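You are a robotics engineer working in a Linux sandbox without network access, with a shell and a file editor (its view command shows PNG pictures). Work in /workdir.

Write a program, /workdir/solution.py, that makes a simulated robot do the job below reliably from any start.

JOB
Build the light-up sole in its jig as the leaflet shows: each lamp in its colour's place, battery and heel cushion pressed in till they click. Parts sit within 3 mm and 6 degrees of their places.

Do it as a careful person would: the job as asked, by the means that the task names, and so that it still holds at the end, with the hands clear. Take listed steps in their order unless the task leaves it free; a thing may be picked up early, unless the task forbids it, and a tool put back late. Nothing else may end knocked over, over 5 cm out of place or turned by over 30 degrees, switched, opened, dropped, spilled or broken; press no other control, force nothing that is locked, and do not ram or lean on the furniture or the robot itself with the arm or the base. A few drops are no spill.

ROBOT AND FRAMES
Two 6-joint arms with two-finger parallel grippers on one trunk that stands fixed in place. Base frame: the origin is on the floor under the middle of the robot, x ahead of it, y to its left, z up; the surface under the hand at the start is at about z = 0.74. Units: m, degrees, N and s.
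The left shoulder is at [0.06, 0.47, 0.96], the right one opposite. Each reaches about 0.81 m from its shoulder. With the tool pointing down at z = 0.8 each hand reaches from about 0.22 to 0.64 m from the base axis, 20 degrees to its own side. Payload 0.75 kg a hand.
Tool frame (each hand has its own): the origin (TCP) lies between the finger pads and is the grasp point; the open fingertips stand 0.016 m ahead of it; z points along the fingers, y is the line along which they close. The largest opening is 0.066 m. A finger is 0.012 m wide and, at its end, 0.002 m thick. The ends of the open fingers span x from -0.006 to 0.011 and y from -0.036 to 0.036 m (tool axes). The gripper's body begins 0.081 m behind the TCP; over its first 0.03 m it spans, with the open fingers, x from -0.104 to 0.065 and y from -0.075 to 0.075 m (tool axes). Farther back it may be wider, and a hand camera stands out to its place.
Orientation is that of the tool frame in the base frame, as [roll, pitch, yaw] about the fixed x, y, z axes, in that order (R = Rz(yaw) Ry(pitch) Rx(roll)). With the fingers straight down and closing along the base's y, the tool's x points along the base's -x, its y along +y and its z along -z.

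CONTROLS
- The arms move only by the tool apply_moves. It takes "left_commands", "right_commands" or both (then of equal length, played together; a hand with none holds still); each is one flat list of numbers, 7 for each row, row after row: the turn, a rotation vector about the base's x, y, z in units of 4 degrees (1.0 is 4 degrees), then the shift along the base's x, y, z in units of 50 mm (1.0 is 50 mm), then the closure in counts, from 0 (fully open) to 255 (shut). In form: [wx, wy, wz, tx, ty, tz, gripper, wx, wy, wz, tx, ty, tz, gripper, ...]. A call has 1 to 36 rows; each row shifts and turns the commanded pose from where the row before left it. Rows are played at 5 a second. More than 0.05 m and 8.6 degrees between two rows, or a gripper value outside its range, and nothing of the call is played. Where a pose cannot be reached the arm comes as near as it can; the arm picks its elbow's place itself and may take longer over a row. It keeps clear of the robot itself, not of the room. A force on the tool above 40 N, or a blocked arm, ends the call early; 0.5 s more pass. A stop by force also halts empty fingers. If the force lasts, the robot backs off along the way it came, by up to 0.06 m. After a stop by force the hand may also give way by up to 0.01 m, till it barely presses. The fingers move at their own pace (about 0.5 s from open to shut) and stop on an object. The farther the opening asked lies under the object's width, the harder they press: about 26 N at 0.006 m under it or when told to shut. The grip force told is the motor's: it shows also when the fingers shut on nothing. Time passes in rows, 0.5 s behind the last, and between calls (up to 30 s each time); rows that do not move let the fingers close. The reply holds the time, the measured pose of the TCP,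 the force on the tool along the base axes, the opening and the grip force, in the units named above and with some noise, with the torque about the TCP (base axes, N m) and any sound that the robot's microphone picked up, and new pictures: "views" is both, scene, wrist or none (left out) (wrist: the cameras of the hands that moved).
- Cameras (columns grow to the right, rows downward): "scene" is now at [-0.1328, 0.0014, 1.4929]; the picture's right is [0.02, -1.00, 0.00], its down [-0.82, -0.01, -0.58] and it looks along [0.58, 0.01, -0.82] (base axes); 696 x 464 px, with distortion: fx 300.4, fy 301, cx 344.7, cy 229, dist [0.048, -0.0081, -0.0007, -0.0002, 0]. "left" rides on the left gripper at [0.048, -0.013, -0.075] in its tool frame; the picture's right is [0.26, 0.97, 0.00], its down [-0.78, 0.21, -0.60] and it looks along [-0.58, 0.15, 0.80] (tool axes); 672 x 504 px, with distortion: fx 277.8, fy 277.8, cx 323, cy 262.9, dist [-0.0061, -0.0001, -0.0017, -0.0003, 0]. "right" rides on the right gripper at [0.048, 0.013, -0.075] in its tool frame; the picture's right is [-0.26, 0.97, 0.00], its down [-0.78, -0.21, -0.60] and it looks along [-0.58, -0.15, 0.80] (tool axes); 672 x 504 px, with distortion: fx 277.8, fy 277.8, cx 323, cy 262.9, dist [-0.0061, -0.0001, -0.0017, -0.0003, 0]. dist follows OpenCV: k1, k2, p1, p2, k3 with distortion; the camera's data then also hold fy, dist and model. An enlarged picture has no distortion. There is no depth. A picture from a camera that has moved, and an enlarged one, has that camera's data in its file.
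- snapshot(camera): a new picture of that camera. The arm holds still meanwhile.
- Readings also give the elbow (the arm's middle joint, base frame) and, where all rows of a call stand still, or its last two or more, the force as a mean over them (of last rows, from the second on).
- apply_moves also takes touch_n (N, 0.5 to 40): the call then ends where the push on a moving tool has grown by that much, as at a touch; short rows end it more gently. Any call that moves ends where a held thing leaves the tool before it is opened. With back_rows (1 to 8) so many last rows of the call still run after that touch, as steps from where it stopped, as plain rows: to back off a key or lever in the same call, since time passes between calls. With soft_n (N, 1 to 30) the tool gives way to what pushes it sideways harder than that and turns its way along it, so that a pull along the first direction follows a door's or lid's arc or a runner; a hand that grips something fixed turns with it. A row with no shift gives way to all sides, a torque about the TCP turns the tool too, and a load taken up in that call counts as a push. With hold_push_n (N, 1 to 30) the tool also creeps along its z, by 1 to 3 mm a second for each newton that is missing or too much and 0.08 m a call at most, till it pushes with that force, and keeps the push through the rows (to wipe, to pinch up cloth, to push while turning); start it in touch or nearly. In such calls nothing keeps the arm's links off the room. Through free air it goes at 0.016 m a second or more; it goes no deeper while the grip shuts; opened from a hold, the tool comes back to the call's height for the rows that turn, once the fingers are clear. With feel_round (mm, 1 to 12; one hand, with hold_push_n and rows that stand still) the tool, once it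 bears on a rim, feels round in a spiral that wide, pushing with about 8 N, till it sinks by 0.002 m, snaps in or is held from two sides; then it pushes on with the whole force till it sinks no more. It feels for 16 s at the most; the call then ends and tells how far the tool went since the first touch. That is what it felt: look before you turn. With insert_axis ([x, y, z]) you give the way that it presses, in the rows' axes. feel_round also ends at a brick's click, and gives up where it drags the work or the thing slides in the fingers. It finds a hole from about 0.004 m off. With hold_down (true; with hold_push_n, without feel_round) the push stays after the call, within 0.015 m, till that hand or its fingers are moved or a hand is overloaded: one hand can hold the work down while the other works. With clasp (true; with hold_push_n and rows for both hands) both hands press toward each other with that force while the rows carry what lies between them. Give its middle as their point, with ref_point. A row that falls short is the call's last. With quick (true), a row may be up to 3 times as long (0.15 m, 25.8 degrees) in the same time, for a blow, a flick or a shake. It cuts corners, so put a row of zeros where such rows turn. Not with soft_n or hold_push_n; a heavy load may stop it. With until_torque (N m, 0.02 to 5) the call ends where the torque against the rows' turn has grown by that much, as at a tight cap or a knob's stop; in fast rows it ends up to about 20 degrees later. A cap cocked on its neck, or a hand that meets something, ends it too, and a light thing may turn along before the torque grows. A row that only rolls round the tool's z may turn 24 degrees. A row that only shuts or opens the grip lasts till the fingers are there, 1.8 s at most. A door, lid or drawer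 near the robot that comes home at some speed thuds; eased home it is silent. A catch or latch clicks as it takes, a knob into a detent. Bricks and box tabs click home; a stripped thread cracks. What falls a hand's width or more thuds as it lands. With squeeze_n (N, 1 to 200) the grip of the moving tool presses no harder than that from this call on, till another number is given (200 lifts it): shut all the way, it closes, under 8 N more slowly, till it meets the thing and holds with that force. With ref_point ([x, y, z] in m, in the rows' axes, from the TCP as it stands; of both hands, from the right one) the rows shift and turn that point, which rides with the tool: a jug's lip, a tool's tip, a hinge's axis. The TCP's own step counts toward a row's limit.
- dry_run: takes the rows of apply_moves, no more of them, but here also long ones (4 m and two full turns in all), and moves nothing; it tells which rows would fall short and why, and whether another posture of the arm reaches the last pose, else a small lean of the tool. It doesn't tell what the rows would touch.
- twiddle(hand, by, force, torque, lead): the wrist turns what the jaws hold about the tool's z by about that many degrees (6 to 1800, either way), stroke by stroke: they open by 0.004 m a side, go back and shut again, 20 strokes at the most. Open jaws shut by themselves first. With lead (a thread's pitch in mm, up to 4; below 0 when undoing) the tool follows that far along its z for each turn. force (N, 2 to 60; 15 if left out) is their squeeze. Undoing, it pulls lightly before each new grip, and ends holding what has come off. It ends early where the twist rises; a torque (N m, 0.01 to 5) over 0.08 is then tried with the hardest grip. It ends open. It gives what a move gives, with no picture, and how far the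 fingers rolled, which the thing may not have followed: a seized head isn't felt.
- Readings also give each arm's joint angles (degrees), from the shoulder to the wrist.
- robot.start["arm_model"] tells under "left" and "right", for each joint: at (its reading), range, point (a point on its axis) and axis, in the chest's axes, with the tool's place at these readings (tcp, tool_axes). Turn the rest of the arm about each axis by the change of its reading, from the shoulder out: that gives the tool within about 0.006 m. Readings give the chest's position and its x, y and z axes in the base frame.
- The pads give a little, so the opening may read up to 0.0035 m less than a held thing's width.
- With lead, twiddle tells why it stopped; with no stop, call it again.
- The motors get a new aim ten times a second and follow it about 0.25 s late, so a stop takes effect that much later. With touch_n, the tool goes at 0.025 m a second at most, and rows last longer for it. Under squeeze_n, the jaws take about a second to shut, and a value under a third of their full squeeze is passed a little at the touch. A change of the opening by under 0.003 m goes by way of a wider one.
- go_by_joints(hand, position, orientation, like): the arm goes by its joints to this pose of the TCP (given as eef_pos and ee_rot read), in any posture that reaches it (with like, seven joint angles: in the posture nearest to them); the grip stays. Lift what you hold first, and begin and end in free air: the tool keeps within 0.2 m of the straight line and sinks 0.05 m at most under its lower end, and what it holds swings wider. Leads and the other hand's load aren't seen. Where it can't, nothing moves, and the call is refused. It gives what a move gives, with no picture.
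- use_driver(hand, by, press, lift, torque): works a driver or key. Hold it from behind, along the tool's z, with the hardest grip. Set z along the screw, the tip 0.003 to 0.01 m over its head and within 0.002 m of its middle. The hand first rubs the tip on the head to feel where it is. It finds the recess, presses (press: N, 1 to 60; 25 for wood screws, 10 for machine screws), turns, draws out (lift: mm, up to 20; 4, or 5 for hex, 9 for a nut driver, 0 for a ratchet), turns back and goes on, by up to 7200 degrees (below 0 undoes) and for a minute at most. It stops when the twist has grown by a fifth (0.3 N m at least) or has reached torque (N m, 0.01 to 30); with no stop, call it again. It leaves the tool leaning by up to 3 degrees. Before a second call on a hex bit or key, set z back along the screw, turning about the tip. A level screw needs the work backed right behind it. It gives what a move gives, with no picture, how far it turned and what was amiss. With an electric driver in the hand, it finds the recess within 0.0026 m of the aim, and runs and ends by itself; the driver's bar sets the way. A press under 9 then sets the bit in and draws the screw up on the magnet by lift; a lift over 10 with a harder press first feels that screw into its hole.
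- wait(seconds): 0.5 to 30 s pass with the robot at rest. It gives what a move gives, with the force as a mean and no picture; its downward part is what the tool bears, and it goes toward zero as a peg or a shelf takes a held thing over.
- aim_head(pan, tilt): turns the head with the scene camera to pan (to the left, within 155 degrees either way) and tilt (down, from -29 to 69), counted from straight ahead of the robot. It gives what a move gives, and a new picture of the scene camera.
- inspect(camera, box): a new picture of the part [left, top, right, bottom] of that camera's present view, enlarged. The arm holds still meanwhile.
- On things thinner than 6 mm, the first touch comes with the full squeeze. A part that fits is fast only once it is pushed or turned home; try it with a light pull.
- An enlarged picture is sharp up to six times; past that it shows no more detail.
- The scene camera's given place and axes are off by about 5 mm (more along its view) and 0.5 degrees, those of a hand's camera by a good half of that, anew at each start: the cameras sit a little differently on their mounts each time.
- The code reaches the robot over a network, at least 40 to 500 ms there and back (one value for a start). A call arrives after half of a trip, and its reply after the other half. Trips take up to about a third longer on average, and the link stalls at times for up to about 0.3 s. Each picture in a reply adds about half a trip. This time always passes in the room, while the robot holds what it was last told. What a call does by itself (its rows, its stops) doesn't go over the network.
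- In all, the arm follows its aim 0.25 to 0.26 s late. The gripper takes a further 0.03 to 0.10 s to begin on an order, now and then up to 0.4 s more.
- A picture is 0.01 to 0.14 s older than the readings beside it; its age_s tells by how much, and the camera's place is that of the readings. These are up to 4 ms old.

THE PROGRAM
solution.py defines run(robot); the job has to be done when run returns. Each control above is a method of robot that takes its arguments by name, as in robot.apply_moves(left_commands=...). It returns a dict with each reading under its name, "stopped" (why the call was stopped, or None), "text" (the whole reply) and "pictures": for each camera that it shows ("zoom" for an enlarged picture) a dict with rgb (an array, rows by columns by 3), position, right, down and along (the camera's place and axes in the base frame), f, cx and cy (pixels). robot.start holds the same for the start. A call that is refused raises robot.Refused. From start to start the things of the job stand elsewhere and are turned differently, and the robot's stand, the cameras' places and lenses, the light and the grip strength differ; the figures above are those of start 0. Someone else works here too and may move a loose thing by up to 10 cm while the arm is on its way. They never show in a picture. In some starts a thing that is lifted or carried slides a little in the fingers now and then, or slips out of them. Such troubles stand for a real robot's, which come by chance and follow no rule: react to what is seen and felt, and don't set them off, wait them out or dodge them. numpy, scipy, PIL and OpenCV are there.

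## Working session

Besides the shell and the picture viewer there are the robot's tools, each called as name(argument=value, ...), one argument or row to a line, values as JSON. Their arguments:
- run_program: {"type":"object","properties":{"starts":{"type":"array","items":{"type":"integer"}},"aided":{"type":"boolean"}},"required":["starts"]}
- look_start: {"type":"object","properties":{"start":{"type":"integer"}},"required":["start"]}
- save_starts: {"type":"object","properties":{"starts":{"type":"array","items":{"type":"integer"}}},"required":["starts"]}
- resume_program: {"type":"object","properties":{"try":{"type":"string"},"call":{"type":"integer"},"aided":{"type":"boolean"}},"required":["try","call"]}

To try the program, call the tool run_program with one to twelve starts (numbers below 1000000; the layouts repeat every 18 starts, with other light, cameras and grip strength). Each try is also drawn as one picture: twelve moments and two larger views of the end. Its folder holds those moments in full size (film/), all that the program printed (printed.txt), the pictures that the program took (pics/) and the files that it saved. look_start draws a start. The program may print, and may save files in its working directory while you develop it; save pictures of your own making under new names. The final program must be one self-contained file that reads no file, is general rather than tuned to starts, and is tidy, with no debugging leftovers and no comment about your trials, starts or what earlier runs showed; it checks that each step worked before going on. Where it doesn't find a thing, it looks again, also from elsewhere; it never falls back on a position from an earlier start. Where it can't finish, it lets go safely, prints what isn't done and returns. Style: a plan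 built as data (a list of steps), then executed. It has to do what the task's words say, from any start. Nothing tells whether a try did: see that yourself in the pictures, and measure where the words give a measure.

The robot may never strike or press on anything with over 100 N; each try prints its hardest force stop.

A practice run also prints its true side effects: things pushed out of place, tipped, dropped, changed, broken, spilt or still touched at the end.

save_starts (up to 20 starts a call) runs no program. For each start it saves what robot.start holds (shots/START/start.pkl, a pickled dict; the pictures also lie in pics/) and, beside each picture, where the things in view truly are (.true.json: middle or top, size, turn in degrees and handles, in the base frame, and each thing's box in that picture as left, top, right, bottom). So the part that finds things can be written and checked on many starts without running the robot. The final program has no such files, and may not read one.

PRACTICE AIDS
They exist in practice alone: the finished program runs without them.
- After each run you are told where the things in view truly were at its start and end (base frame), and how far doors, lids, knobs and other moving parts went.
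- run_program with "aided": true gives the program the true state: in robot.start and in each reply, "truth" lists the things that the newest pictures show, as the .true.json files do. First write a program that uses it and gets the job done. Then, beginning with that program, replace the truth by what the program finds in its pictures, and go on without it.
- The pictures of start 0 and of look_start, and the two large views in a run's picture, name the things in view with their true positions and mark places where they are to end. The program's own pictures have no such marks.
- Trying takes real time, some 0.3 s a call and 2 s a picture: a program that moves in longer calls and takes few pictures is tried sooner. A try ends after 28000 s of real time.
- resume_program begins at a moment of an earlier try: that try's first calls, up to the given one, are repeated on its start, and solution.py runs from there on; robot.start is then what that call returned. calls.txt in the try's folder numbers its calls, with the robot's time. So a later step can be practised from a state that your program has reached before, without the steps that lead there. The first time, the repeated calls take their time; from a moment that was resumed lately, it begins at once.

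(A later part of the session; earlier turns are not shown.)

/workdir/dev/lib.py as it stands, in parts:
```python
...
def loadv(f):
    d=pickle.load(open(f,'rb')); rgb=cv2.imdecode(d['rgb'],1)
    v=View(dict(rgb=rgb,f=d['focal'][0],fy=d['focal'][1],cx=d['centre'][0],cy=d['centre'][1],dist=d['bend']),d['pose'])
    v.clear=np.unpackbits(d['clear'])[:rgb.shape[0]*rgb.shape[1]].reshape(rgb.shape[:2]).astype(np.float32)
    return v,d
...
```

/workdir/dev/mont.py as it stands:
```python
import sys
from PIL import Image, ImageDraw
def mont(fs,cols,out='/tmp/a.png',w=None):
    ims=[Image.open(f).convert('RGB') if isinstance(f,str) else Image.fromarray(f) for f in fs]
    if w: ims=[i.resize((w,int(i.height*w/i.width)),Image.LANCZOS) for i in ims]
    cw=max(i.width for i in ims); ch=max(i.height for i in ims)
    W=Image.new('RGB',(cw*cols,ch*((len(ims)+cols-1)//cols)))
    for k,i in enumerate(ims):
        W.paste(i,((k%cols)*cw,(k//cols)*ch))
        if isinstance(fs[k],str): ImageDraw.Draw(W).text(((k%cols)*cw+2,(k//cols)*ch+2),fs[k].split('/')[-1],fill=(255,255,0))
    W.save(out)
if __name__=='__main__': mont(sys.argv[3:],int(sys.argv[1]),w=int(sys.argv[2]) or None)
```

```bash
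cd /workdir; cat src/50_bench.py src/60_planner.py; cat dev/hook.py dev/x7.py dev/build.py dev/ed.py dev/lib.py
```

```text
# --------------------------------------------------------------------------------------- the bench

class Terrain:
    """How high things stand over the table, with a small and with a generous margin round them."""

    chart = Chart((-300, -1100), (1200, 1100), TABLE_Z)

    def __init__(self, bodies):
        self.heights = {}
        for name, margin in (('tight', 1.5), ('roomy', 7)):
            image = self.heights[name] = np.zeros(self.chart.shape, np.uint8)
            for body in sorted(bodies, key=lambda body: body[:, 2].max()):
                outline, height = hull(self.chart.cells(body)), int(np.clip(body[:, 2].max() - TABLE_Z + 0.5, 0, 255))
                fill(image, outline, height)
                cv2.polylines(image, [np.round(outline).astype(np.int32)], True, height, int(2 * margin))

    def under(self, points, margin='tight'):
        cells = np.clip(self.chart.cells(points) + 0.5, 0, np.array(self.chart.shape[::-1]) - 1).astype(int)
        return TABLE_Z + self.heights[margin][cells[:, 1], cells[:, 0]]

    def clearance(self, points, margin='tight'):
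        """How far the points stay above the things on the table."""
        ground = self.under(points, margin)
        return np.where(ground > TABLE_Z, points[:, 2] - ground, 99).min()


ROBOT_STAND = block((-300, 185), (-800, 800), (TABLE_Z, 835))
Rise = namedtuple('Rise', 'low high where')  # of a part's lowest and highest corner, and where the highest is


class Bench:
    """What the scene camera tells: where the sole, the leaflet and the loose parts are."""

    def __init__(self, link):
        self.link, self.loose, self.done = link, [], []
        for tilt in (45, 38, 52):
            self.overview = link.call('aim_head', pan=0, tilt=tilt)['pictures']['scene']
            self.eye = camera_pose(self.overview)
            guess = match_sole(View(self.overview, self.eye), shift(520, 0, SOLE_Z) @ turn('z', -90),
                               np.array([180, 420]), range(-30, 31, 5))
            view = self.look(put(guess, block((-150, 150), (-70, 70), [0])))
            guess = match_sole(view, guess, np.array([16, 16]), range(-4, 5, 2))
            fit = fit_sole(view, guess, (15, 15, 10, 1, 1, 3), 4)
            if fit.share > 0.7:
                break
        else:
            raise Setback('the outsole is not to be seen')
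        self.sole = self.home = level(fit.pose, SOLE_Z)
        self.eye = self.sole @ inv(fit.pose) @ self.eye
        plates = [block((-134.5, 134.5), (-65, 65), (-22, -14)), block((-156, 156), (-13, 13), (-22, -19))]
        bolts = [block((x - 5, x + 5), (-5, 5), (-22, -15)) for x in (-145.5, 145.5)]
        pins = [block((x - 5.5, x + 5.5), (y - 5.5, y + 5.5), (-14, -5)) for x, y in JIG_PINS]
        self.outsole = put(self.sole, np.vstack([at_height(inset(OUTSOLE, -1), z) for z in (-14, 0)]))
        self.jig = [put(self.sole, body) for body in plates + bolts + pins] + [self.outsole]
        self.frame = put(self.sole, block((-165, 165), (-70, 70), [0]))
        self.close_up = self.look(self.frame)
        self.stages = [self.close_up.picture]  # how the sole looked before each step
        self.find_table()

    def look(self, at):
        box = View(self.overview, self.eye).box_round(at)
        return View(self.link.call('inspect', camera='scene', box=box)['pictures']['zoom'], self.eye)

    def find_table(self):
        """Finds how wide the table is, and the leaflet that stands on it."""
        view, chart = View(self.overview, self.eye), Chart((230, -1000), (900, 1000), TABLE_Z, step=3.0)
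        table, = chart.of(view, view.tint('table'))
        patches = cv2.connectedComponents((table > 0.5).astype(np.uint8))[1]
        table = patches == 1 + np.bincount(patches.ravel(), minlength=2)[1:].argmax()
        across = chart.low[1] + chart.step * np.flatnonzero(table[:, 20:120].mean(axis=1) > 0.4)
        if len(across) < 100:
            raise Setback('the table is not to be seen')
        self.span = across.min() + 15, across.max() - 15
        cover = ~table & (chart.drawing(block((230, 905), self.span, [0])[[0, 1, 3, 2]]) > 0)
        cover = (cover & (chart.drawing(*map(hull, (body[:, :2] for body in self.jig))) == 0)).astype(np.uint8)
        cover = cv2.morphologyEx(cv2.morphologyEx(cover, cv2.MORPH_CLOSE, np.ones((3, 3))), cv2.MORPH_OPEN, np.ones((41, 15)))
        self.leaflet = []
        for border in cv2.findContours(cover, cv2.RETR_EXTERNAL, cv2.CHAIN_APPROX_NONE)[0]:
            outline = chart.points(border[:, 0])
            if outline[:, 0].max() > 890:
                foot = np.array([outline[(outline @ (1, -side)).argmin()] + (-6, 8 * side) for side in (-1, 1)])
                self.leaflet.append(np.vstack([at_height(foot + (back, 0), z)
                                               for back in (0, 160) for z in (TABLE_Z, 1020)]))

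    def survey(self):
        """Looks over the table and the sole. The arms have to be out of the way."""
        low, high = self.span
        found = []
        for left, right in ((low, low + 0.6 * (high - low)), (high - 0.6 * (high - low), high)):
            found += self.parts_in(self.look(block((330, 860), (left, right), [TABLE_Z])))
        self.loose = []
        self.take_note(found)
        self.close_up = self.look(self.frame)
        view = self.close_up.without(self.built(self.done + self.to_do()[:1]))
        fit = fit_sole(view, self.sole, (2, 2, 0.01, 0.01, 0.01, 1.5), 2.5)
        if fit.share > 0.8:
            self.sole = level(fit.pose, SOLE_Z)

    def parts_in(self, view):
        chart = Chart((200, self.span[0]), (880, self.span[1]), TABLE_Z + 8)
        found = find_parts(view.without(self.leaflet, margin=0), chart, self.jig + self.built(self.done),
                           [self.outsole] + self.built(self.done))
        return [(score, self.settled(part, view)) for score, part in found]

    def take_note(self, found):
        for _, part in sorted(found, key=lambda entry: -entry[0]):
            if all(norm(part.pose[:2, 3] - other.pose[:2, 3]) > max(part.kind.radius, other.kind.radius) * 0.4 + 6
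                   for other in self.loose):
                self.loose.append(part)

    def settled(self, part, view):
        """The part, slid along the line of sight till it rests on the table, the jig or the sole."""
        heights = np.arange(790, TABLE_Z - 1, -1)
        feet = np.array([[*view.cast(part.pose[:3, 3], z), z] for z in heights])
        foot = feet[np.argmax(Terrain(self.jig + self.built(self.done)).under(feet) >= heights)]
        return Part(part.kind, shift(*foot - part.pose[:3, 3]) @ part.pose)

    def rise_of(self, step, sure=0.45):
        """How far a part that is in its opening stands above its seat; infinitely far if it is not there."""
        kind, seat = step.kind, self.seat(step)
        leans = np.where(np.ptp(kind.outline, axis=0)[::-1] > 20, 3, 0.4)  # a narrow part cannot lean much
        fit = fit_part(self.close_up, kind, seat, (0.7, 0.3, 4, *leans, 1), 3, step.depth)
        top = put(inv(seat) @ fit.pose, kind.top)
        moved = top - kind.top
        note('rise', kind.name, fit.share, moved[:, 2].min(), moved[:, 2].max(), norm(moved[:, :2], axis=1).max())
        astray = norm(moved[:, :2], axis=1).max() > 2.5 + kind.radius / 100 or moved[:, 2].mean() < -3
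        if astray or fit.share < sure or not has_its_colour(self.close_up, kind, fit.pose):
            return Rise(math.inf, math.inf, None)
        return Rise(moved[:, 2].min(), moved[:, 2].max(), top[top[:, 2].argmax(), :2])

    def add_stray(self, step):
        """Looks on the jig and the sole for the step's part, if one of its kind is not accounted for."""
        kind, index = step.kind, PLAN.index(step)
        if sum(part.kind is kind for part in self.loose) < sum(other.kind is kind for other in self.to_do()):
            known = self.built([other for other in self.done if other in PLAN[index:]])
            known += [put(part.pose, part.kind.corners) for part in self.loose]
            earlier = View(self.stages[index], self.eye)
            pose = find_newcomer(self.close_up.without(known, margin=0), earlier, kind, self.sole[:3, 3])
            if pose is not None:
                self.take_note([(0, self.settled(Part(kind, pose), self.close_up))])

    def accept(self, step):
        self.done.append(step)
        if len(self.done) == len(self.stages):
            self.stages.append(self.close_up.picture)

    def to_do(self):
        return [step for step in PLAN if step not in self.done]

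    def seat(self, step):
        return self.sole @ shift(*step.seat)

    def built(self, steps):
        return [put(self.seat(step), step.kind.above(step.depth)) for step in steps]

    def terrain(self, without=None, after=None):
        """The things on the table but for one loose part, as they are now or will be after these steps."""
        spare = shift(z=2)  # a finger may come to rest on what a part is set into, but on nothing else
        loose = [put(spare @ part.pose, part.kind.corners) for part in self.loose if part is not without]
        steps = after or self.done
        built = [body if step.kind in (MODULE, MIDSOLE) else put(spare, body) for step, body in zip(steps, self.built(steps))]
        return Terrain([ROBOT_STAND] + self.jig + self.leaflet + built + loose)


# ------------------------------------------------------------------------------- choosing the grasp

TILTS = (0, 10, 18, 25, 32, 38, 43, 46, -25, -38, -44, -50)  # below zero, the camera is under the hand
HOVER = 48.0  # how far above its grasp the hand looks at a part
SIGHTINGS = 6  # from how many postures each arm looks at the outsole

# hold: the tool's pose in the part's axes. opening: that of the jaws as they go round the part.
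Grasp = namedtuple('Grasp', 'cost risk arm hold grip opening')
Stance = namedtuple('Stance', 'cost pose joints')  # pose: the part's
Carry = namedtuple('Carry', 'cost grasp start end to_seat')


def tip_down(heading, tilt):
    """The tool with the lower corner of its fingertips at the origin's height, and close beside it."""
    corner = np.array([math.copysign(TIP_HALF, -tilt), 0, 0])
    tool = tool_pointing(heading + 180 * (tilt < 0), tilt) @ shift(*-TIP - corner * min(abs(tilt) / 25, 0.8))
    return shift(z=-put(tool, TIP + corner)[2]) @ tool


def grasps_of(kind, grips, arms):
    grasps = []
    for arm, grip, tilt, play in itertools.product(arms, grips, TILTS, (13, 7)):
        if play > 7 or grip.width + play < FULL_OPENING - 2:
            cost = ((abs(tilt) - 25) / 22) ** 2 + (tilt > 43) + 2 * (tilt < 0) + 2 * (play == 7) + 0.3 * min(grip.risk, 20)
            hold = shift(grip.x, grip.y, kind.height - grip.depth) @ tip_down(grip.heading, tilt)
            grasps.append(Grasp(cost, grip.risk if tilt >= 0 else math.inf, arm, hold, grip,
                                min(grip.width + play, FULL_OPENING)))
    return sorted(grasps, key=lambda grasp: grasp.cost)


def stances(arm, hold, poses, terrain, opening):
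    """Those poses of a part at which this hold is within reach and clear of other things, best first."""
    points, found = gripper_points(opening), []
    for pose in poses:
        tool = pose @ hold
        joints = arm.solve(tool)
        if reserve(joints) < -1:
            continue
        placed = put(tool, points)
        clearance = terrain.clearance(placed)
        if clearance < -0.5 or placed[:, 2].min() < TABLE_Z + 1:
            continue
        strain = np.array([(joints[1] - 62) / 6, (abs(joints[3]) - 60) / 50, (30 - joints[4]) / 15,
                           (abs(joints[5]) - 158) / 12, 1.2 - reserve(joints), 2 * (0.5 - clearance)])
        crowding = np.clip(1 - terrain.clearance(placed, 'roomy') / 4, 0, 2)
        found.append(Stance((np.maximum(strain, 0) ** 2).sum() + crowding, pose, joints))
    return sorted(found, key=lambda stance: stance.cost)


def cheapest(options):
    return min(filter(None, options), key=lambda option: option.cost, default=None)


def pair_up(grasp, starts, ends, to_seat):
    cost = grasp.cost + (grasp.risk if to_seat else 0)
    return cheapest(Carry(cost + start.cost + end.cost + abs(start.joints[5] - end.joints[5]) / 250,
                          grasp, start.pose, end.pose, to_seat) for start in starts for end in ends)


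def best_few(options, weight=0):
    """Of pairs of a grasp and its stances, the cheapest few for each arm."""
    options = sorted((option for option in options if option[1]),
                     key=lambda option: option[0].cost + option[1][0].cost + (option[0].risk if weight else 0))
    return [option for side in ('left', 'right') for option in [o for o in options if o[0].arm.side == side][:5]]


def is_free(kind, pose, terrain, room):
    """Whether a part can lie on the table here, with so much room round it."""
    rim = at_height(inset(kind.outline, -room), 0)
    ground = put(pose, np.vstack([rim * (scale, scale, 1) for scale in (0.2, 0.5, 0.75, 1)]))
    return terrain.clearance(ground) > 0 and ground[:, 0].min() > 230


def free_spots(kind, terrain):
    """Places near the robot where a part may be put down."""
    yaws = range(0, kind.repeat, 30 if kind is MIDSOLE else 45)
    spots = (shift(x, y, TABLE_Z) @ turn('z', yaw)
             for x, y, yaw in itertools.product(range(300, 526, 45), range(-390, 411, 50), yaws))
    return [spot for spot in spots if is_free(kind, spot, terrain, 20)]


def set_depth(step, room):
    """How far the jaws can take a part into its opening, with so much of it standing out under them."""
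    return step.depth if step.kind is MIDSOLE else min(step.depth, room)


def can_take(grasps, part, terrain):
    """Whether a hand can take a part with ease."""
    return any(grasp.cost + stance.cost < 5 for grasp in grasps if grasp.cost < 3
               for stance in stances(grasp.arm, grasp.hold, part.kind.alike(part.pose), terrain, grasp.opening))


def plan_carry(bench, grasps, step, part, direct):
    """How to take a part straight to its seat, or else to a free spot from which a hand can; or None."""
    kind, terrain = part.kind, bench.terrain(without=part)

    def at(grasp, poses):
        return stances(grasp.arm, grasp.hold, poses, terrain, grasp.opening)

    def at_seat(grasp):
        for short in (0, 1, 2.5):
            depth = set_depth(step, kind.height - grasp.grip.depth - 1) - short
            seats = kind.alike(bench.seat(step) @ shift(z=step.depth - depth))[:1 if kind is BATTERY else None]
            found = depth > 2.9 and stances(grasp.arm, grasp.hold, seats, terrain, grasp.grip.width + 5)
            if found:
                return [stance._replace(cost=stance.cost + 1.2 * short) for stance in found]
        return []

    best, takers, setters = None, [], []
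    for grasp in grasps:
        if best and best.cost < min(grasp.cost, 4):
            break
        takers.append((grasp, at(grasp, kind.alike(part.pose))))
        setters.append((grasp, at_seat(grasp) if grasp.risk < math.inf else []))
        if direct:
            best = cheapest([best, pair_up(grasp, takers[-1][1], setters[-1][1], True)])
    if best and best.cost < 4:
        return best
    takers, setters = best_few(takers), best_few(setters, 1)
    for spot in free_spots(kind, terrain):
        poses = kind.alike(spot)[::3 if kind.repeat == ROUND else 1]
        first = cheapest(pair_up(grasp, starts, at(grasp, poses), False) for grasp, starts in takers)
        if first and not (best and best.cost < first.cost):
            second = cheapest(pair_up(grasp, at(grasp, poses), ends, True) for grasp, ends in setters)
            cost = first.cost + (second.cost if second else 20 + spot[0, 3] / 50)
            best = cheapest([best, first._replace(cost=cost + 2 + norm(spot[:2, 3] - part.pose[:2, 3]) / 600)])
    return best


def plan_slide(bench, arms, grasps, part):
    """How to slide the midsole, held by its heel hole, to where the jaws can get round it; or None."""
    terrain, rings = bench.terrain(without=part), grasps_of(MIDSOLE, RING_GRIPS, arms)

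    def at(grasp, pose):
        return stances(grasp.arm, grasp.hold, [pose], terrain, grasp.opening)

    takers = [(grasp, at(grasp, part.pose)) for grasp in rings]
    for distance, bearing in itertools.product((130, 90, 180, 50), (180, 150, 210, 120, 240, 90, 270, 0)):
        way = [shift(*put(turn('z', bearing), (gone, 0, 0))) @ part.pose for gone in range(10, distance + 1, 20)]
        if all(is_free(MIDSOLE, pose, terrain, 4) for pose in way) and can_take(grasps, Part(MIDSOLE, way[-1]), terrain):
            slide = cheapest(pair_up(grasp, starts, at(grasp, way[-1]), False) for grasp, starts in takers if starts)
            if slide:
                return slide
    return None


def plan_press(bench, arms, point):
    """The arm, and the pose of its tool, that best set the shut fingertips on a point."""
    terrain, offers = bench.terrain(), []
    poses = [shift(*point) @ turn('z', yaw) for yaw in range(0, 360, ROUND)]
    for arm, tilt in itertools.product(arms, TILTS[:8]):
        for stance in stances(arm, shift(z=3) @ tip_down(0, tilt), poses, terrain, 0)[:1]:
            offers.append((stance.cost + (tilt / 30) ** 2, arm, stance.pose @ tip_down(0, tilt)))
    if not offers:
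        raise Setback('no hand can reach to press')
    return min(offers, key=lambda offer: offer[0])[1:]


def plan_sightings(arm, bench):
    """Postures from which the hand sees the outsole, chosen to tell the most about the arm's errors."""
    terrain, points, offers = bench.terrain(), gripper_points(FULL_OPENING), []
    towards = math.degrees(math.atan2(*(bench.sole[:2, 3] - arm.shoulder[:2])[::-1]))
    for heading, tilt in itertools.product((-110, -80, -55, -25, 25, 55, 80, 110), (5, 20, 35, 50, 60)):
        for distance in (190, 230, 280, 340):
            tool = tool_pointing(towards + heading, tilt)
            tool = shift(*bench.sole[:3, 3] - put(tool @ arm.mount, distance * np.array([0, -0.39, 0.92]))) @ tool
            joints, placed = arm.solve(tool), put(tool, points)
            if (reserve(joints) > 2 and joints[4] > 20 and placed[:, 2].min() > 825
                    and all(terrain.clearance(placed + (side, 0, 0), 'roomy') > 35 for side in (-30, 0, 30))):
                slopes = [gap(arm.camera(joints), arm.camera(joints, arm.errors + step)) for step in np.eye(15) / 10]
                offers.append((joints, 10 * np.array(slopes) / np.repeat([0.4, 0.15], 3) * 200 / distance))
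                break
    knowledge, chosen = np.diag(1 / ERROR_SPREAD ** 2), []
    while offers and len(chosen) < SIGHTINGS:
        gains = [np.linalg.slogdet(knowledge + slopes @ slopes.T)[1] for _, slopes in offers]
        joints, slopes = offers.pop(int(np.argmax(gains)))
        knowledge = knowledge + slopes @ slopes.T
        chosen.append(joints)
    return sorted(chosen, key=lambda joints: joints[5])
import pickle as _pickle, time as _time, traceback as _tb
np.set_printoptions(precision=2, suppress=True, linewidth=220)
_LOG = []
_STATE = {'calls': 0}
_NOTES = open('notes.txt', 'w')
def note(*a):
    print(f"[{_STATE['calls']}]", *[round(float(x), 2) if isinstance(x, (float, np.floating)) else x for x in a], flush=True, file=_NOTES)
    if a[0] == 'SETBACK' and not isinstance(a[1], Setback): _tb.print_exc()
class _Rec:
    def __init__(s, robot): s.r = robot; s.start = robot.start; s.Refused = robot.Refused
    def __getattr__(s, name):
        def f(**k):
            r = getattr(s.r, name)(**k); _STATE['calls'] += 1
            _LOG.append((_STATE['calls'], name, k, {a: b for a, b in r.items() if a != 'pictures'}))
            if r.get('stopped') or 'out of reach' in r['text']: note('STOP', r.get('stopped'), [l for l in r['text'].split('\n') if 'reach' in l])
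            if r.get('heard'): note('HEARD', r['heard'])
            return r
        return f
_VIEWS = []
_old_view = View.__init__
def _keep(view, tag, **extra):
    _pickle.dump(dict(rgb=cv2.imencode('.png', view.rgb.astype(np.uint8))[1], clear=np.packbits(view.clear > 0.5), pose=view.pose, focal=view.focal, centre=view.centre, bend=view.bend, **extra),
                 open(f"v{_STATE['calls']:04d}_{tag}.pkl", 'wb'))
_old_look = Arm.look
def _look(self, *a, **k):
    v = _old_look(self, *a, **k); _keep(v, self.side, tool=self.tool(), joints=self.joints, opening=self.opening); return v
Arm.look = _look
_old_blook = Bench.look
def _blook(self, *a, **k):
    v = _old_blook(self, *a, **k); _keep(v, 'scene'); return v
Bench.look = _blook
def _finish():
    _pickle.dump(_LOG, open('log.pkl', 'wb'))
_plain_run = run
_old_survey = Bench.survey
_old_init = Job.__init__
def _init(self, robot):
    _old_init(self, robot); _STATE['job'] = self
Job.__init__ = _init
def _survey(self):
    if not _STATE.get('leaflet') and self.leaflet:
        _STATE['leaflet'] = 1
        self.look(self.leaflet[0][[0, 1, 2, 3]] * (1, 1, 0.0) + np.array([[0, 0, 740]] * 2 + [[60, 0, 960]] * 2))
    _old_survey(self)
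    _pickle.dump(dict(sole=self.sole, eye=self.eye, leaflet=self.leaflet, span=self.span, jig=self.jig, outsole=self.outsole,
                      loose=[(p.kind.name, p.pose) for p in self.loose], done=[PLAN.index(s) for s in self.done],
                      errors=[a.errors for a in _STATE['job'].arms]), open(f"b{_STATE['calls']:04d}.pkl", 'wb'))
Bench.survey = _survey
def run(robot):
    try: _plain_run(_Rec(robot))
    except Exception: _tb.print_exc()
    import resource; note('memory', resource.getrusage(0).ru_maxrss // 1024, 'cpu', _time.process_time())
    _finish()
"""Concatenate src into solution.py; with arguments, append dev files; without, strip the notes."""
import sys, glob, re
def text(extra=()):
    return ''.join(open(f).read() for f in sorted(glob.glob('/workdir/src/*.py')))+''.join('\n\n'+open(f).read() for f in extra)
if __name__=='__main__':
    t=text(sys.argv[1:])
    if len(sys.argv)==1: t=re.sub(r'^ +(note|_keep)\(.*\n','',t,flags=re.M)
    open('/workdir/solution.py','w').write(t); compile(t,'solution.py','exec'); print(t.count('\n'),'lines')
def sub(f,a,b):
    f='/workdir/'+f; s=open(f).read(); assert s.count(a)==1,(f,a,s.count(a)); open(f,'w').write(s.replace(a,b))
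def cut(f,a,b,new):
    f='/workdir/'+f; s=open(f).read(); i=s.index(a); j=s.index(b,i) if b else len(s); open(f,'w').write(s[:i]+new+s[j:])
G,T,A,V,B,P,J=['src/'+n+'.py' for n in('10_geometry','20_things','30_arm','40_vision','50_bench','60_planner','70_job')]
import sys; sys.path.insert(0,'/workdir/dev')
import build, pickle, json, glob, time
from mont import mont
open('/tmp/sol_lib.py','w').write(build.text())
exec(compile(build.text(),'/tmp/sol_lib.py','exec'))
np.set_printoptions(precision=2,suppress=True,linewidth=200)
def draw(view,items,gamma=1):
    im=np.ascontiguousarray((255*(view.rgb/255)**gamma).astype(np.uint8))
    im[view.clear<0.5]=(im[view.clear<0.5]*0.8+np.array([30,0,30])).astype(np.uint8)
    for pts,col in items:
        for u,v in view.pixels(pts): cv2.circle(im,(int(u*16),int(v*16)),14,col,-1,cv2.LINE_AA,4)
    return im
def loadv(f):
    d=pickle.load(open(f,'rb')); rgb=cv2.imdecode(d['rgb'],1)
    v=View(dict(rgb=rgb,f=d['focal'][0],fy=d['focal'][1],cx=d['centre'][0],cy=d['centre'][1],dist=d['bend']),d['pose'])
    v.clear=np.unpackbits(d['clear'])[:rgb.shape[0]*rgb.shape[1]].reshape(rgb.shape[:2]).astype(np.float32)
    return v,d
BYNAME={s.kind.name:s.kind for s in PLAN}
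def note(*a): pass
class FakeLink:
    def __init__(s,start): s.readings=start
def joint_log(run,side,lo=0,hi=9999):
    """(call, aims before each row, measured joints)"""
    L=pickle.load(open(f'/workdir/runs/{run}/log.pkl','rb')); st=pickle.load(open('/workdir/shots/0/start.pkl','rb'))
    arm=Arm(FakeLink(st),side); pose=None; out=[]
    for n,name,k,r in L:
        if 'left_eef_pos' in r: arm.link.readings=r
        if name=='go_by_joints' and k['hand']==side:
            pose=shift(*np.array(k['position'])*1e3); pose[:3,:3]=Rotation.from_euler('xyz',k['orientation'],degrees=True).as_matrix()
        if name=='apply_moves' and side+'_commands' in k and pose is not None:
            aims=[]
            for row in np.reshape(k[side+'_commands'],(-1,7)):
                p=pose[:3,3]+row[3:6]*50; pose=nudge(np.r_[0,0,0,row[:3]*4])@pose; pose[:3,3]=p
                if lo<=n<=hi: aims.append(arm.solve(pose,slack=100))
            if r['stopped']: pose=arm.read_pose()
            if lo<=n<=hi: out.append((n,np.array(aims),arm.joints,r))
    return out
def loadb(f):
    d=pickle.load(open('/workdir/runs/'+f,'rb')); b=Bench.__new__(Bench)
    for k in ('sole','eye','leaflet','span','jig','outsole'): setattr(b,k,d[k])
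    b.loose=[Part(BYNAME[n],p) for n,p in d['loose']]; b.done=[PLAN[i] for i in d['done']]
    st=pickle.load(open('/workdir/shots/0/start.pkl','rb')); arms=[Arm(FakeLink(st),s) for s in ('left','right')]
    for a,e in zip(arms,d['errors']): a.errors=e
    return b,arms
def options(b,arms,kind,poses,terrain,top=8,opening=None):
    out=[]
    for g in grasps_of(kind,kind.grips,arms):
        for p in poses:
            tool=p@g.hold; j=g.arm.solve(tool); over=np.maximum(j-JOINT_HIGH,JOINT_LOW-j); placed=put(tool,gripper_points(opening or g.opening))
            c=terrain.clearance(placed); t=placed[:,2].min()-TABLE_Z
            out.append((max(over.max(),0)+max(.5-c,0)+max(1-t,0),g.arm.side,round(180-lean_of(g.hold)),g.risk,g.grip,round(yaw_of(p)),j,round(c,1),round(t,1)))
    for o in sorted(out,key=lambda o:o[0])[:top]: print(round(o[0],2),*o[1:4],tuple(o[4])[2:5],*o[5:])
```

```bash
cd /workdir/dev; cat t46.py t47.py; echo; tail -45 ../runs/032_start125/notes.txt; ls ../runs/032_start125 | tail -30; ls ../runs/032_start125/film; tail -50 ../runs/032_start125/calls.txt | cut -c1-150
```

```text
from lib import *
run='/workdir/runs/032_start125'
ims=[]
for f in sorted(glob.glob(run+'/v*_check.pkl'))[-6:]:
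    v,d=loadv(f); im=v.rgb.astype(np.uint8)[130:330,60:640].copy(); im=cv2.resize(im,None,fx=1.6,fy=1.6,interpolation=cv2.INTER_CUBIC); cv2.putText(im,f[-15:-10],(5,30),0,1,(255,255,0),2); ims.append(im)
mont(ims,2,w=928)
from lib import *
run='/workdir/runs/032_start125'
for n,name,k,r in pickle.load(open(run+'/log.pkl','rb')):
    if 474<=n<=487 and 'left_eef_pos' in r: print(n,len(k.get('left_commands',[]))//7,r['t'],r['left_eef_pos'],r['left_ee_rot'],r['left_force'],r['left_opening'],r['left_grasp_force'],r.get('heard'),k.get('left_commands',[0])[-1])
ims=[loadv(run+f)[0].rgb.astype(np.uint8) for f in ('/v0477_hover.pkl','/v0439_hover.pkl')]
for f in ('/v0461_check.pkl','/v0490_check.pkl'):
    ims.append(cv2.resize(loadv(run+f)[0].rgb.astype(np.uint8)[150:310,170:550],None,fx=2.5,fy=2.5,interpolation=cv2.INTER_CUBIC))
mont(ims,2,w=900)

[441]     sink 6 [ 0.03  0.62  6.65  0.04 -0.03  0.07] [-0.1   0.34  0.52 -0.06  0.05  0.06]
[442]     sink 4 [-0.22  0.52  4.51  0.07 -0.01 -0.02] [-0.12  0.3   0.59 -0.08  0.08  0.01]
[443]     sink 3 [-0.1   0.43  3.42  0.06 -0.02  0.05] [-0.14  0.24  0.7  -0.05 -0.   -0.  ]
[444]     sink 2.5 [-0.48  0.28  2.42  0.08  0.07  0.02] [-0.13  0.24  0.78 -0.04  0.01  0.01]
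[445]     bear 1.5 [-1.16  0.44 -4.75  0.23  0.29 -0.04] [-9.1  4.4  4.9]
[446]     bear 1.5 [-1.56  0.63 -7.1   0.37  0.23 -0.27] [-8.5  3.6  2.6]
[447]     bear 1.5 [-0.19  0.63 -7.51  0.39  0.11 -0.14] [-9.   2.6  2.5]
[448]     bear 1.5 [-0.15  0.47 -7.54  0.34  0.09 -0.21] [-10.3   5.    2.8]
[448] SET midsole 9 [-0.15  0.47 -7.54  0.34  0.09 -0.21]
[449]     bear 1.5 [-0.46  0.26 -7.65  0.34  0.13  0.09] [-15.3   5.6   3.4]
[450]     bear 1.5 [-0.4   0.19 -7.63  0.33  0.12  0.09] [-15.    5.7   3.4]
[451]     bear 1.5 [-0.18  0.08 -7.61  0.32  0.1   0.09] [-13.8   4.3   3.6]
[451] CENTRED 3 [-0.18  0.08 -7.61  0.32  0.1   0.09]
[458] rise midsole 0.98 0.2 0.83 0.39
[458] DONE midsole
[461] rise heel cushion 0.0 0.0 0.0 0.0
[461] PLAN heel cushion left True 0.75 30.2 tilt 25.0 6 43.2 [515.06 374.62 740.  ] [ 22.66  41.98  90.4  -30.87  51.73 -67.6 ] [ 37.43  60.05  45.66 -23.08  81.39 -68.2 ]
[464] loose heel cushion 1.0 111 [-0.02  0.02  0.18 -0.05 -0.06  0.  ] [-1.24 -0.46  0.  ]
[466]     sink 11 [ 1.61 -1.   13.72 -0.13 -0.49  0.09] [-0.01  0.21  0.31 -0.1   0.04  0.26]
[467]     sink 3 [ 0.6  -0.2   3.94  0.09 -0.22  0.04] [ 0.27  0.39  0.25 -0.13  0.26  0.21]
[468]     sink 1 [ 0.39 -0.12  1.34  0.07 -0.17 -0.  ] [ 0.26  0.43  0.26 -0.1   0.23  0.17]
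[469]     sink 0 [ 1.16 -0.24  1.08 -0.   -0.39  0.02] [ 0.24  0.34  0.23 -0.16  0.15  0.26]
[470]     sink -0.5 [ 1.2  -0.19  0.94 -0.01 -0.39  0.02] [ 0.22  0.3   0.14 -0.11  0.24  0.17]
[471]     sink -1 [ 1.64 -0.3   0.36 -0.05 -0.54  0.06] [ 0.21  0.3   0.07 -0.15  0.19  0.27]
[472] grip heel cushion 30.2 28.6 33.3
[473] held 1.0 74 [ 0.01 -0.08  0.06 -0.03  0.08  0.  ]
[477] held 1.0 72 [-0.03  0.06  0.01  0.01  0.01  0.  ]
[477] base 0.88 130 [-0.41  0.19  0.47  0.13 -0.08  0.45]
[479]     sink 6 [ 0.73 -0.66  8.02 -0.24 -0.08  0.12] [-0.12  0.44  0.05  0.16  0.26 -0.05]
[480]     sink 4 [ 0.82 -0.6   5.26 -0.25 -0.04  0.06] [-0.13  0.55 -0.13  0.19  0.34 -0.11]
[481]     sink 3 [ 0.3  -0.61  3.13 -0.26 -0.08  0.12] [-0.09  0.58 -0.04  0.19  0.24  0.07]
[482]     sink 2.5 [-0.18 -0.31  2.   -0.23  0.03  0.04] [ 0.    0.65 -0.06  0.24  0.28  0.03]
[483]     bear 1.5 [-0.53  0.31 -3.25 -0.1   0.1  -0.05] [-12.8  11.    4.3]
[483] SET heel cushion 3.08 [-0.53  0.31 -3.25 -0.1   0.1  -0.05]
[490] rise heel cushion 1.0 0.47 2.11 0.65
[490] PRESS heel cushion left Rise(low=np.float64(0.4747543905833993), high=np.float64(2.110899031286454), where=array([-2.51, 12.2 ])) 0.0
[493]     sink 11 [ 1.03  0.37 10.04 -0.05 -0.28  0.09] [-0.12  0.51  0.55 -0.1  -0.38  0.07]
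[494]     sink 9 [ 0.93  0.39  8.45 -0.1  -0.35  0.09] [-0.16  0.52  0.51 -0.09 -0.43  0.07]
[495]     sink 7 [ 0.21  0.61  6.57 -0.09 -0.29  0.08] [-0.19  0.5   0.56 -0.07 -0.4   0.07]
[496]     bear 0 [ 0.08  0.13  2.13 -0.11 -0.2  -0.22] [-4.9  3.3  4.1]
[497] HEARD snap
[497]     bear 1 [ 0.02  0.04  0.81 -0.03 -0.26 -0.21] [-3.6  3.5  4.5]
[504] rise heel cushion 1.0 -0.25 0.37 0.32
[504] DONE heel cushion
[504] memory 201 cpu 28.76
v0406_right.pkl
v0412_right.pkl
v0422_scene.pkl
v0423_scene.pkl
v0424_check.pkl
v0424_scene.pkl
v0426_left.pkl
v0435_left.pkl
v0439_hover.pkl
v0439_left.pkl
v0456_scene.pkl
v0457_scene.pkl
v0458_check.pkl
v0458_scene.pkl
v0459_scene.pkl
v0460_scene.pkl
v0461_check.pkl
v0461_scene.pkl
v0464_left.pkl
v0473_left.pkl
v0477_hover.pkl
v0477_left.pkl
v0488_scene.pkl
v0489_scene.pkl
v0490_check.pkl
v0490_scene.pkl
v0502_scene.pkl
v0503_scene.pkl
v0504_check.pkl
v0504_scene.pkl
00_0s.png
01_42s.png
02_73s.png
03_126s.png
04_163s.png
05_231s.png
06_295s.png
07_420s.png
08_519s.png
09_709s.png
10_830s.png
11_927s.png
455 846.4 s go_by_joints
456 846.6 s inspect
457 847.1 s inspect
458 847.6 s inspect
459 848.0 s inspect
460 848.5 s inspect
461 849.0 s inspect
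462 857.2 s apply_moves
463 860.6 s apply_moves
464 860.8 s inspect
465 862.8 s apply_moves
466 864.1 s apply_moves
467 866.1 s apply_moves
468 867.2 s apply_moves
469 868.1 s apply_moves
470 869.1 s apply_moves
471 870.1 s apply_moves
472 871.6 s apply_moves
473 871.9 s inspect
474 874.0 s apply_moves
475 877.9 s apply_moves
476 879.9 s apply_moves
477 880.1 s inspect
478 882.2 s apply_moves
479 883.4 s apply_moves
480 884.8 s apply_moves
481 886.0 s apply_moves
482 887.0 s apply_moves
483 889.0 s apply_moves
484 891.3 s apply_moves
485 893.1 s apply_moves
486 899.7 s apply_moves
487 900.7 s go_by_joints
488 900.9 s inspect
489 901.4 s inspect
490 901.9 s inspect
491 908.3 s apply_moves
492 909.9 s apply_moves
493 911.0 s apply_moves
494 912.0 s apply_moves
495 912.9 s apply_moves
496 914.6 s apply_moves
497 915.8 s apply_moves
498 917.5 s apply_moves
499 919.1 s apply_moves
500 925.0 s apply_moves
501 926.0 s go_by_joints
502 926.3 s inspect
503 926.7 s inspect
504 927.1 s inspect
```

```bash
cd /workdir/dev; cat > mk_replay.py <<'EOF'
import pickle, sys
run, lo, hi = sys.argv[1], int(sys.argv[2]), int(sys.argv[3])
L = pickle.load(open(f'/workdir/runs/{run}/log.pkl','rb'))
calls = [(n, name, {a:([float(x) for x in b] if isinstance(b,list) else b) for a,b in k.items()}) for n,name,k,r in L if lo<=n<=hi and name!='inspect']
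box = [k['box'] for n,name,k,r in L if name=='inspect' and k['camera']=='scene'][-1]
open('/workdir/solution.py','w').write(f'''
import cv2, numpy as np
CALLS = {calls!r}
def run(robot):
    def shot(tag):
        for cam, p in (('scene', robot.inspect(camera='scene', box={box!r})['pictures']['zoom']), ('left', robot.snapshot(camera='left')['pictures']['left'])):
            cv2.imwrite(f'r_{{tag}}_{{cam}}.png', np.asarray(p['rgb'])[..., ::-1])
    shot({lo-1})
    for n, name, k in CALLS:
        r = getattr(robot, name)(**k)
        print(n, name, r['left_eef_pos'], r['left_ee_rot'], r['left_force'], r['left_opening'], r.get('heard'))
        shot(n)
''')
EOF
python3 mk_replay.py 032_start125 483 487; python3 t47.py
```

```text
474 6 874.0 [0.5236, 0.3629, 0.8127] [177.8, -23.5, 70.2] [4.8, -1.3, -0.9] 0.0286 33.2 None 255.0
475 16 877.9 [0.5498, 0.1923, 0.8107] [179.1, -23.6, 69.8] [-13.2, 10.9, -1.3] 0.0286 32.9 None 255.0
476 6 879.9 [0.5072, 0.1913, 0.8062] [178.3, -23.3, 70.1] [3.1, -3.5, -1.1] 0.0286 33.1 None 255.0
478 6 882.2 [0.5498, 0.193, 0.8063] [178.5, -23.6, 70.3] [-11.3, 8.6, -1.3] 0.0286 33.1 None 255.0
479 2 883.4 [0.5504, 0.1921, 0.8046] [178.2, -23.5, 70.6] [0.5, 1.0, 3.8] 0.0286 32.7 None 255.0
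480 3 884.8 [0.5504, 0.1922, 0.8018] [178.2, -23.5, 70.6] [-0.9, 1.5, 3.4] 0.0286 32.7 None 255.0
481 2 886.0 [0.55, 0.1921, 0.7997] [178.2, -23.5, 70.6] [3.5, -2.4, 2.6] 0.0286 32.8 None 255.0
482 1 887.0 [0.5494, 0.1924, 0.7986] [178.3, -23.5, 70.6] [7.0, -4.4, 2.8] 0.0286 33.1 None 255.0
483 6 889.0 [0.5491, 0.193, 0.7932] [178.4, -23.6, 70.4] [-12.8, 11.0, 4.3] 0.0286 32.8 None 255.0
484 3 891.3 [0.5499, 0.1932, 0.7942] [178.1, -23.6, 70.4] [11.7, -8.9, 1.5] 0.0354 0.0 None 119.0
485 5 893.1 [0.55, 0.1926, 0.8104] [178.3, -23.6, 70.3] [13.4, -12.0, -0.2] 0.0354 0.1 None 119.0
486 29 899.7 [0.2567, 0.5615, 1.0584] [173.4, 2.6, 136.6] [0.1, -1.5, 2.9] 0.0354 0.0 None 119.0
487 0 900.7 [0.2555, 0.5613, 1.0608] [172.8, 2.7, 136.6] [4.8, 2.4, 1.2] 0.0354 0.1 None 0
```

resume_program(
  try="032_start125",
  call=482,
)

```text
start 125: the program ran to its end; ended at 905 s after 17 calls; force stops 0; side effects: none; picture: runs/033_start125/film.png
truly, at the start (base frame, m): flasher module middle [0.651, 0.117, 0.745], turned 161.0 degrees; sole stiffener middle [0.333, 0.322, 0.747], turned -59.0 degrees; forefoot pad middle [0.631, 0.549, 0.747], turned 36.0 degrees; lamp capsule middle [0.618, -0.054, 0.747], turned 126.0 degrees; lamp capsule middle [0.442, -0.004, 0.747], turned -82.0 degrees; lamp capsule middle [0.583, -0.08, 0.747], turned -75.0 degrees; lamp capsule middle [0.397, 0.19, 0.747], turned 63.0 degrees; lamp capsule middle [0.435, 0.05, 0.747], turned 124.0 degrees; lamp capsule middle [0.285, -0.041, 0.747], turned -160.0 degrees; midsole middle [0.573, -0.224, 0.748], turned -164.0 degrees; flasher battery middle [0.466, 0.38, 0.745], turned -65.0 degrees; heel cushion middle [0.525, 0.372, 0.745], turned 23.0 degrees;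 outsole middle [0.555, 0.13, 0.755], turned -90.0 degrees; leaflet middle [0.796, 0.279, 0.873], turned -88.0 degrees
truly, at the end (base frame, m): lamp capsule middle [0.529, 0.162, 0.763], turned 175.0 degrees; lamp capsule middle [0.525, 0.074, 0.763], turned -44.0 degrees; lamp capsule middle [0.523, 0.118, 0.763], turned -140.0 degrees; midsole middle [0.554, 0.13, 0.77], turned -89.0 degrees; heel cushion middle [0.554, 0.201, 0.781], turned 23.0 degrees
483 apply_moves [0.5489, 0.1928, 0.7932] [178.5, -23.6, 70.4] [-15.6, 11.6, 4.9] 0.0283 None
484 apply_moves [0.5493, 0.1929, 0.7932] [178.4, -23.6, 70.3] [14.1, -11.8, 1.7] 0.0352 None
485 apply_moves [0.5493, 0.1929, 0.809] [178.5, -23.5, 70.2] [11.1, -9.9, -2.6] 0.0352 None
486 apply_moves [0.2568, 0.5614, 1.0572] [173.5, 2.3, 136.8] [-2.1, -1.1, -1.8] 0.0352 None
487 go_by_joints [0.2557, 0.561, 1.06] [172.9, 2.6, 136.8] [3.5, 0.9, -1.3] 0.0352 None
```

```bash
cd /workdir/dev; ls ../runs/033_start125; cat > t48.py <<'EOF'
from lib import *
run='/workdir/runs/033_start125'
ims=[]
for n in (482,483,484,485,487):
    ims.append(cv2.imread(f'{run}/r_{n}_scene.png')[100:360,:,::-1].copy())
ims.append(loadv('/workdir/runs/032_start125/v0490_check.pkl')[0].rgb.astype(np.uint8)[100:360])
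mont(ims,2,w=900)
EOF
python3 t48.py; grep -h "at the end" ../runs/032_start125/*.txt | head -3
```

```text
calls.txt
film
film.png
pics
printed.txt
r_482_left.png
r_482_scene.png
r_483_left.png
r_483_scene.png
r_484_left.png
r_484_scene.png
r_485_left.png
r_485_scene.png
r_486_left.png
r_486_scene.png
r_487_left.png
r_487_scene.png
solution.py
```

View /tmp/a.png

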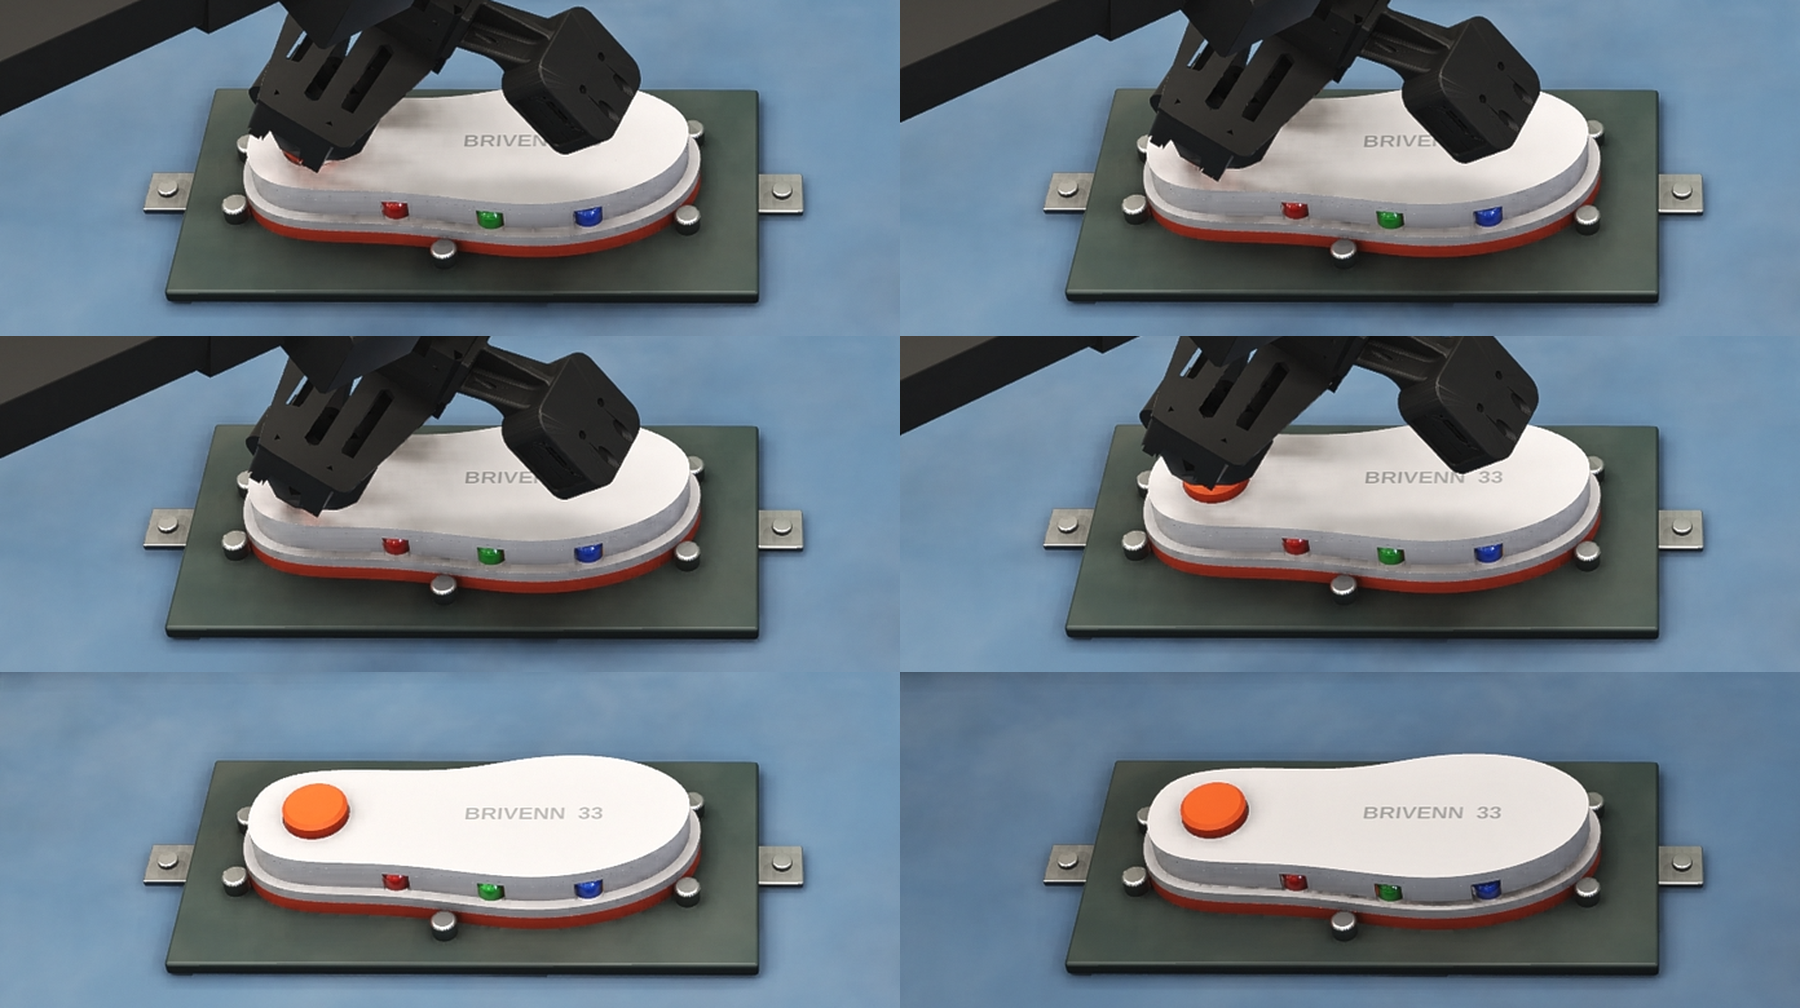

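```bash
cd /workdir/dev; sed -i "s/^    shot({lo-1})$//" mk_replay.py; python3 mk_replay.py 032_start125 484 487; tail -8 ../solution.py | cut -c1-200
```

```text
    def shot(tag):
        for cam, p in (('scene', robot.inspect(camera='scene', box=[247, 206, 363, 284])['pictures']['zoom']), ('left', robot.snapshot(camera='left')['pictures']['left'])):
            cv2.imwrite(f'r_{tag}_{cam}.png', np.asarray(p['rgb'])[..., ::-1])

    for n, name, k in CALLS:
        r = getattr(robot, name)(**k)
        print(n, name, r['left_eef_pos'], r['left_ee_rot'], r['left_force'], r['left_opening'], r.get('heard'))
        shot(n)
```

resume_program(
  try="032_start125",
  call=483,
)

```text
start 125: the program ran to its end; ended at 904 s after 12 calls; force stops 0; side effects: none; picture: runs/034_start125/film.png
truly, at the start (base frame, m): flasher module middle [0.651, 0.117, 0.745], turned 161.0 degrees; sole stiffener middle [0.333, 0.322, 0.747], turned -59.0 degrees; forefoot pad middle [0.631, 0.549, 0.747], turned 36.0 degrees; lamp capsule middle [0.618, -0.054, 0.747], turned 126.0 degrees; lamp capsule middle [0.442, -0.004, 0.747], turned -82.0 degrees; lamp capsule middle [0.583, -0.08, 0.747], turned -75.0 degrees; lamp capsule middle [0.397, 0.19, 0.747], turned 63.0 degrees; lamp capsule middle [0.435, 0.05, 0.747], turned 124.0 degrees; lamp capsule middle [0.285, -0.041, 0.747], turned -160.0 degrees; midsole middle [0.573, -0.224, 0.748], turned -164.0 degrees; flasher battery middle [0.466, 0.38, 0.745], turned -65.0 degrees; heel cushion middle [0.525, 0.372, 0.745], turned 23.0 degrees; outsole middle [0.555, 0.13, 0.755], turned -90.0 degrees; leaflet middle [0.796, 0.279, 0.873], turned -88.0 degrees
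truly, at the end (base frame, m): lamp capsule middle [0.529, 0.162, 0.763], turned 174.0 degrees; lamp capsule middle [0.524, 0.074, 0.764], turned -47.0 degrees; lamp capsule middle [0.523, 0.118, 0.764], turned -142.0 degrees; midsole middle [0.552, 0.13, 0.773], turned -91.0 degrees; heel cushion middle [0.553, 0.201, 0.782], turned 18.0 degrees
484 apply_moves [0.55, 0.1931, 0.7941] [178.1, -23.6, 70.4] [11.0, -8.5, 0.5] 0.0356 None
485 apply_moves [0.5498, 0.1924, 0.8115] [178.2, -23.5, 70.3] [4.0, -2.8, -2.1] 0.0356 None
486 apply_moves [0.2568, 0.5615, 1.0576] [173.4, 2.4, 136.8] [-2.4, -1.3, -1.2] 0.0356 None
487 go_by_joints [0.2556, 0.5615, 1.0604] [172.7, 2.7, 136.8] [2.8, 2.5, -0.6] 0.0356 None
```

```bash
cd /workdir/dev; cat > t48.py <<'EOF'
from lib import *
ims=[]
for run,n in (('033',484),('034',484),('033',485),('034',485)):
    ims.append(cv2.imread(f'/workdir/runs/{run}_start125/r_{n}_scene.png')[100:360,:,::-1].copy())
for run,n in (('033',484),('034',484)):
    ims.append(cv2.imread(f'/workdir/runs/{run}_start125/r_{n}_left.png')[150:,:,::-1].copy())
mont(ims,2,w=900)
EOF
python3 t48.py
```

```text
(no output)
```

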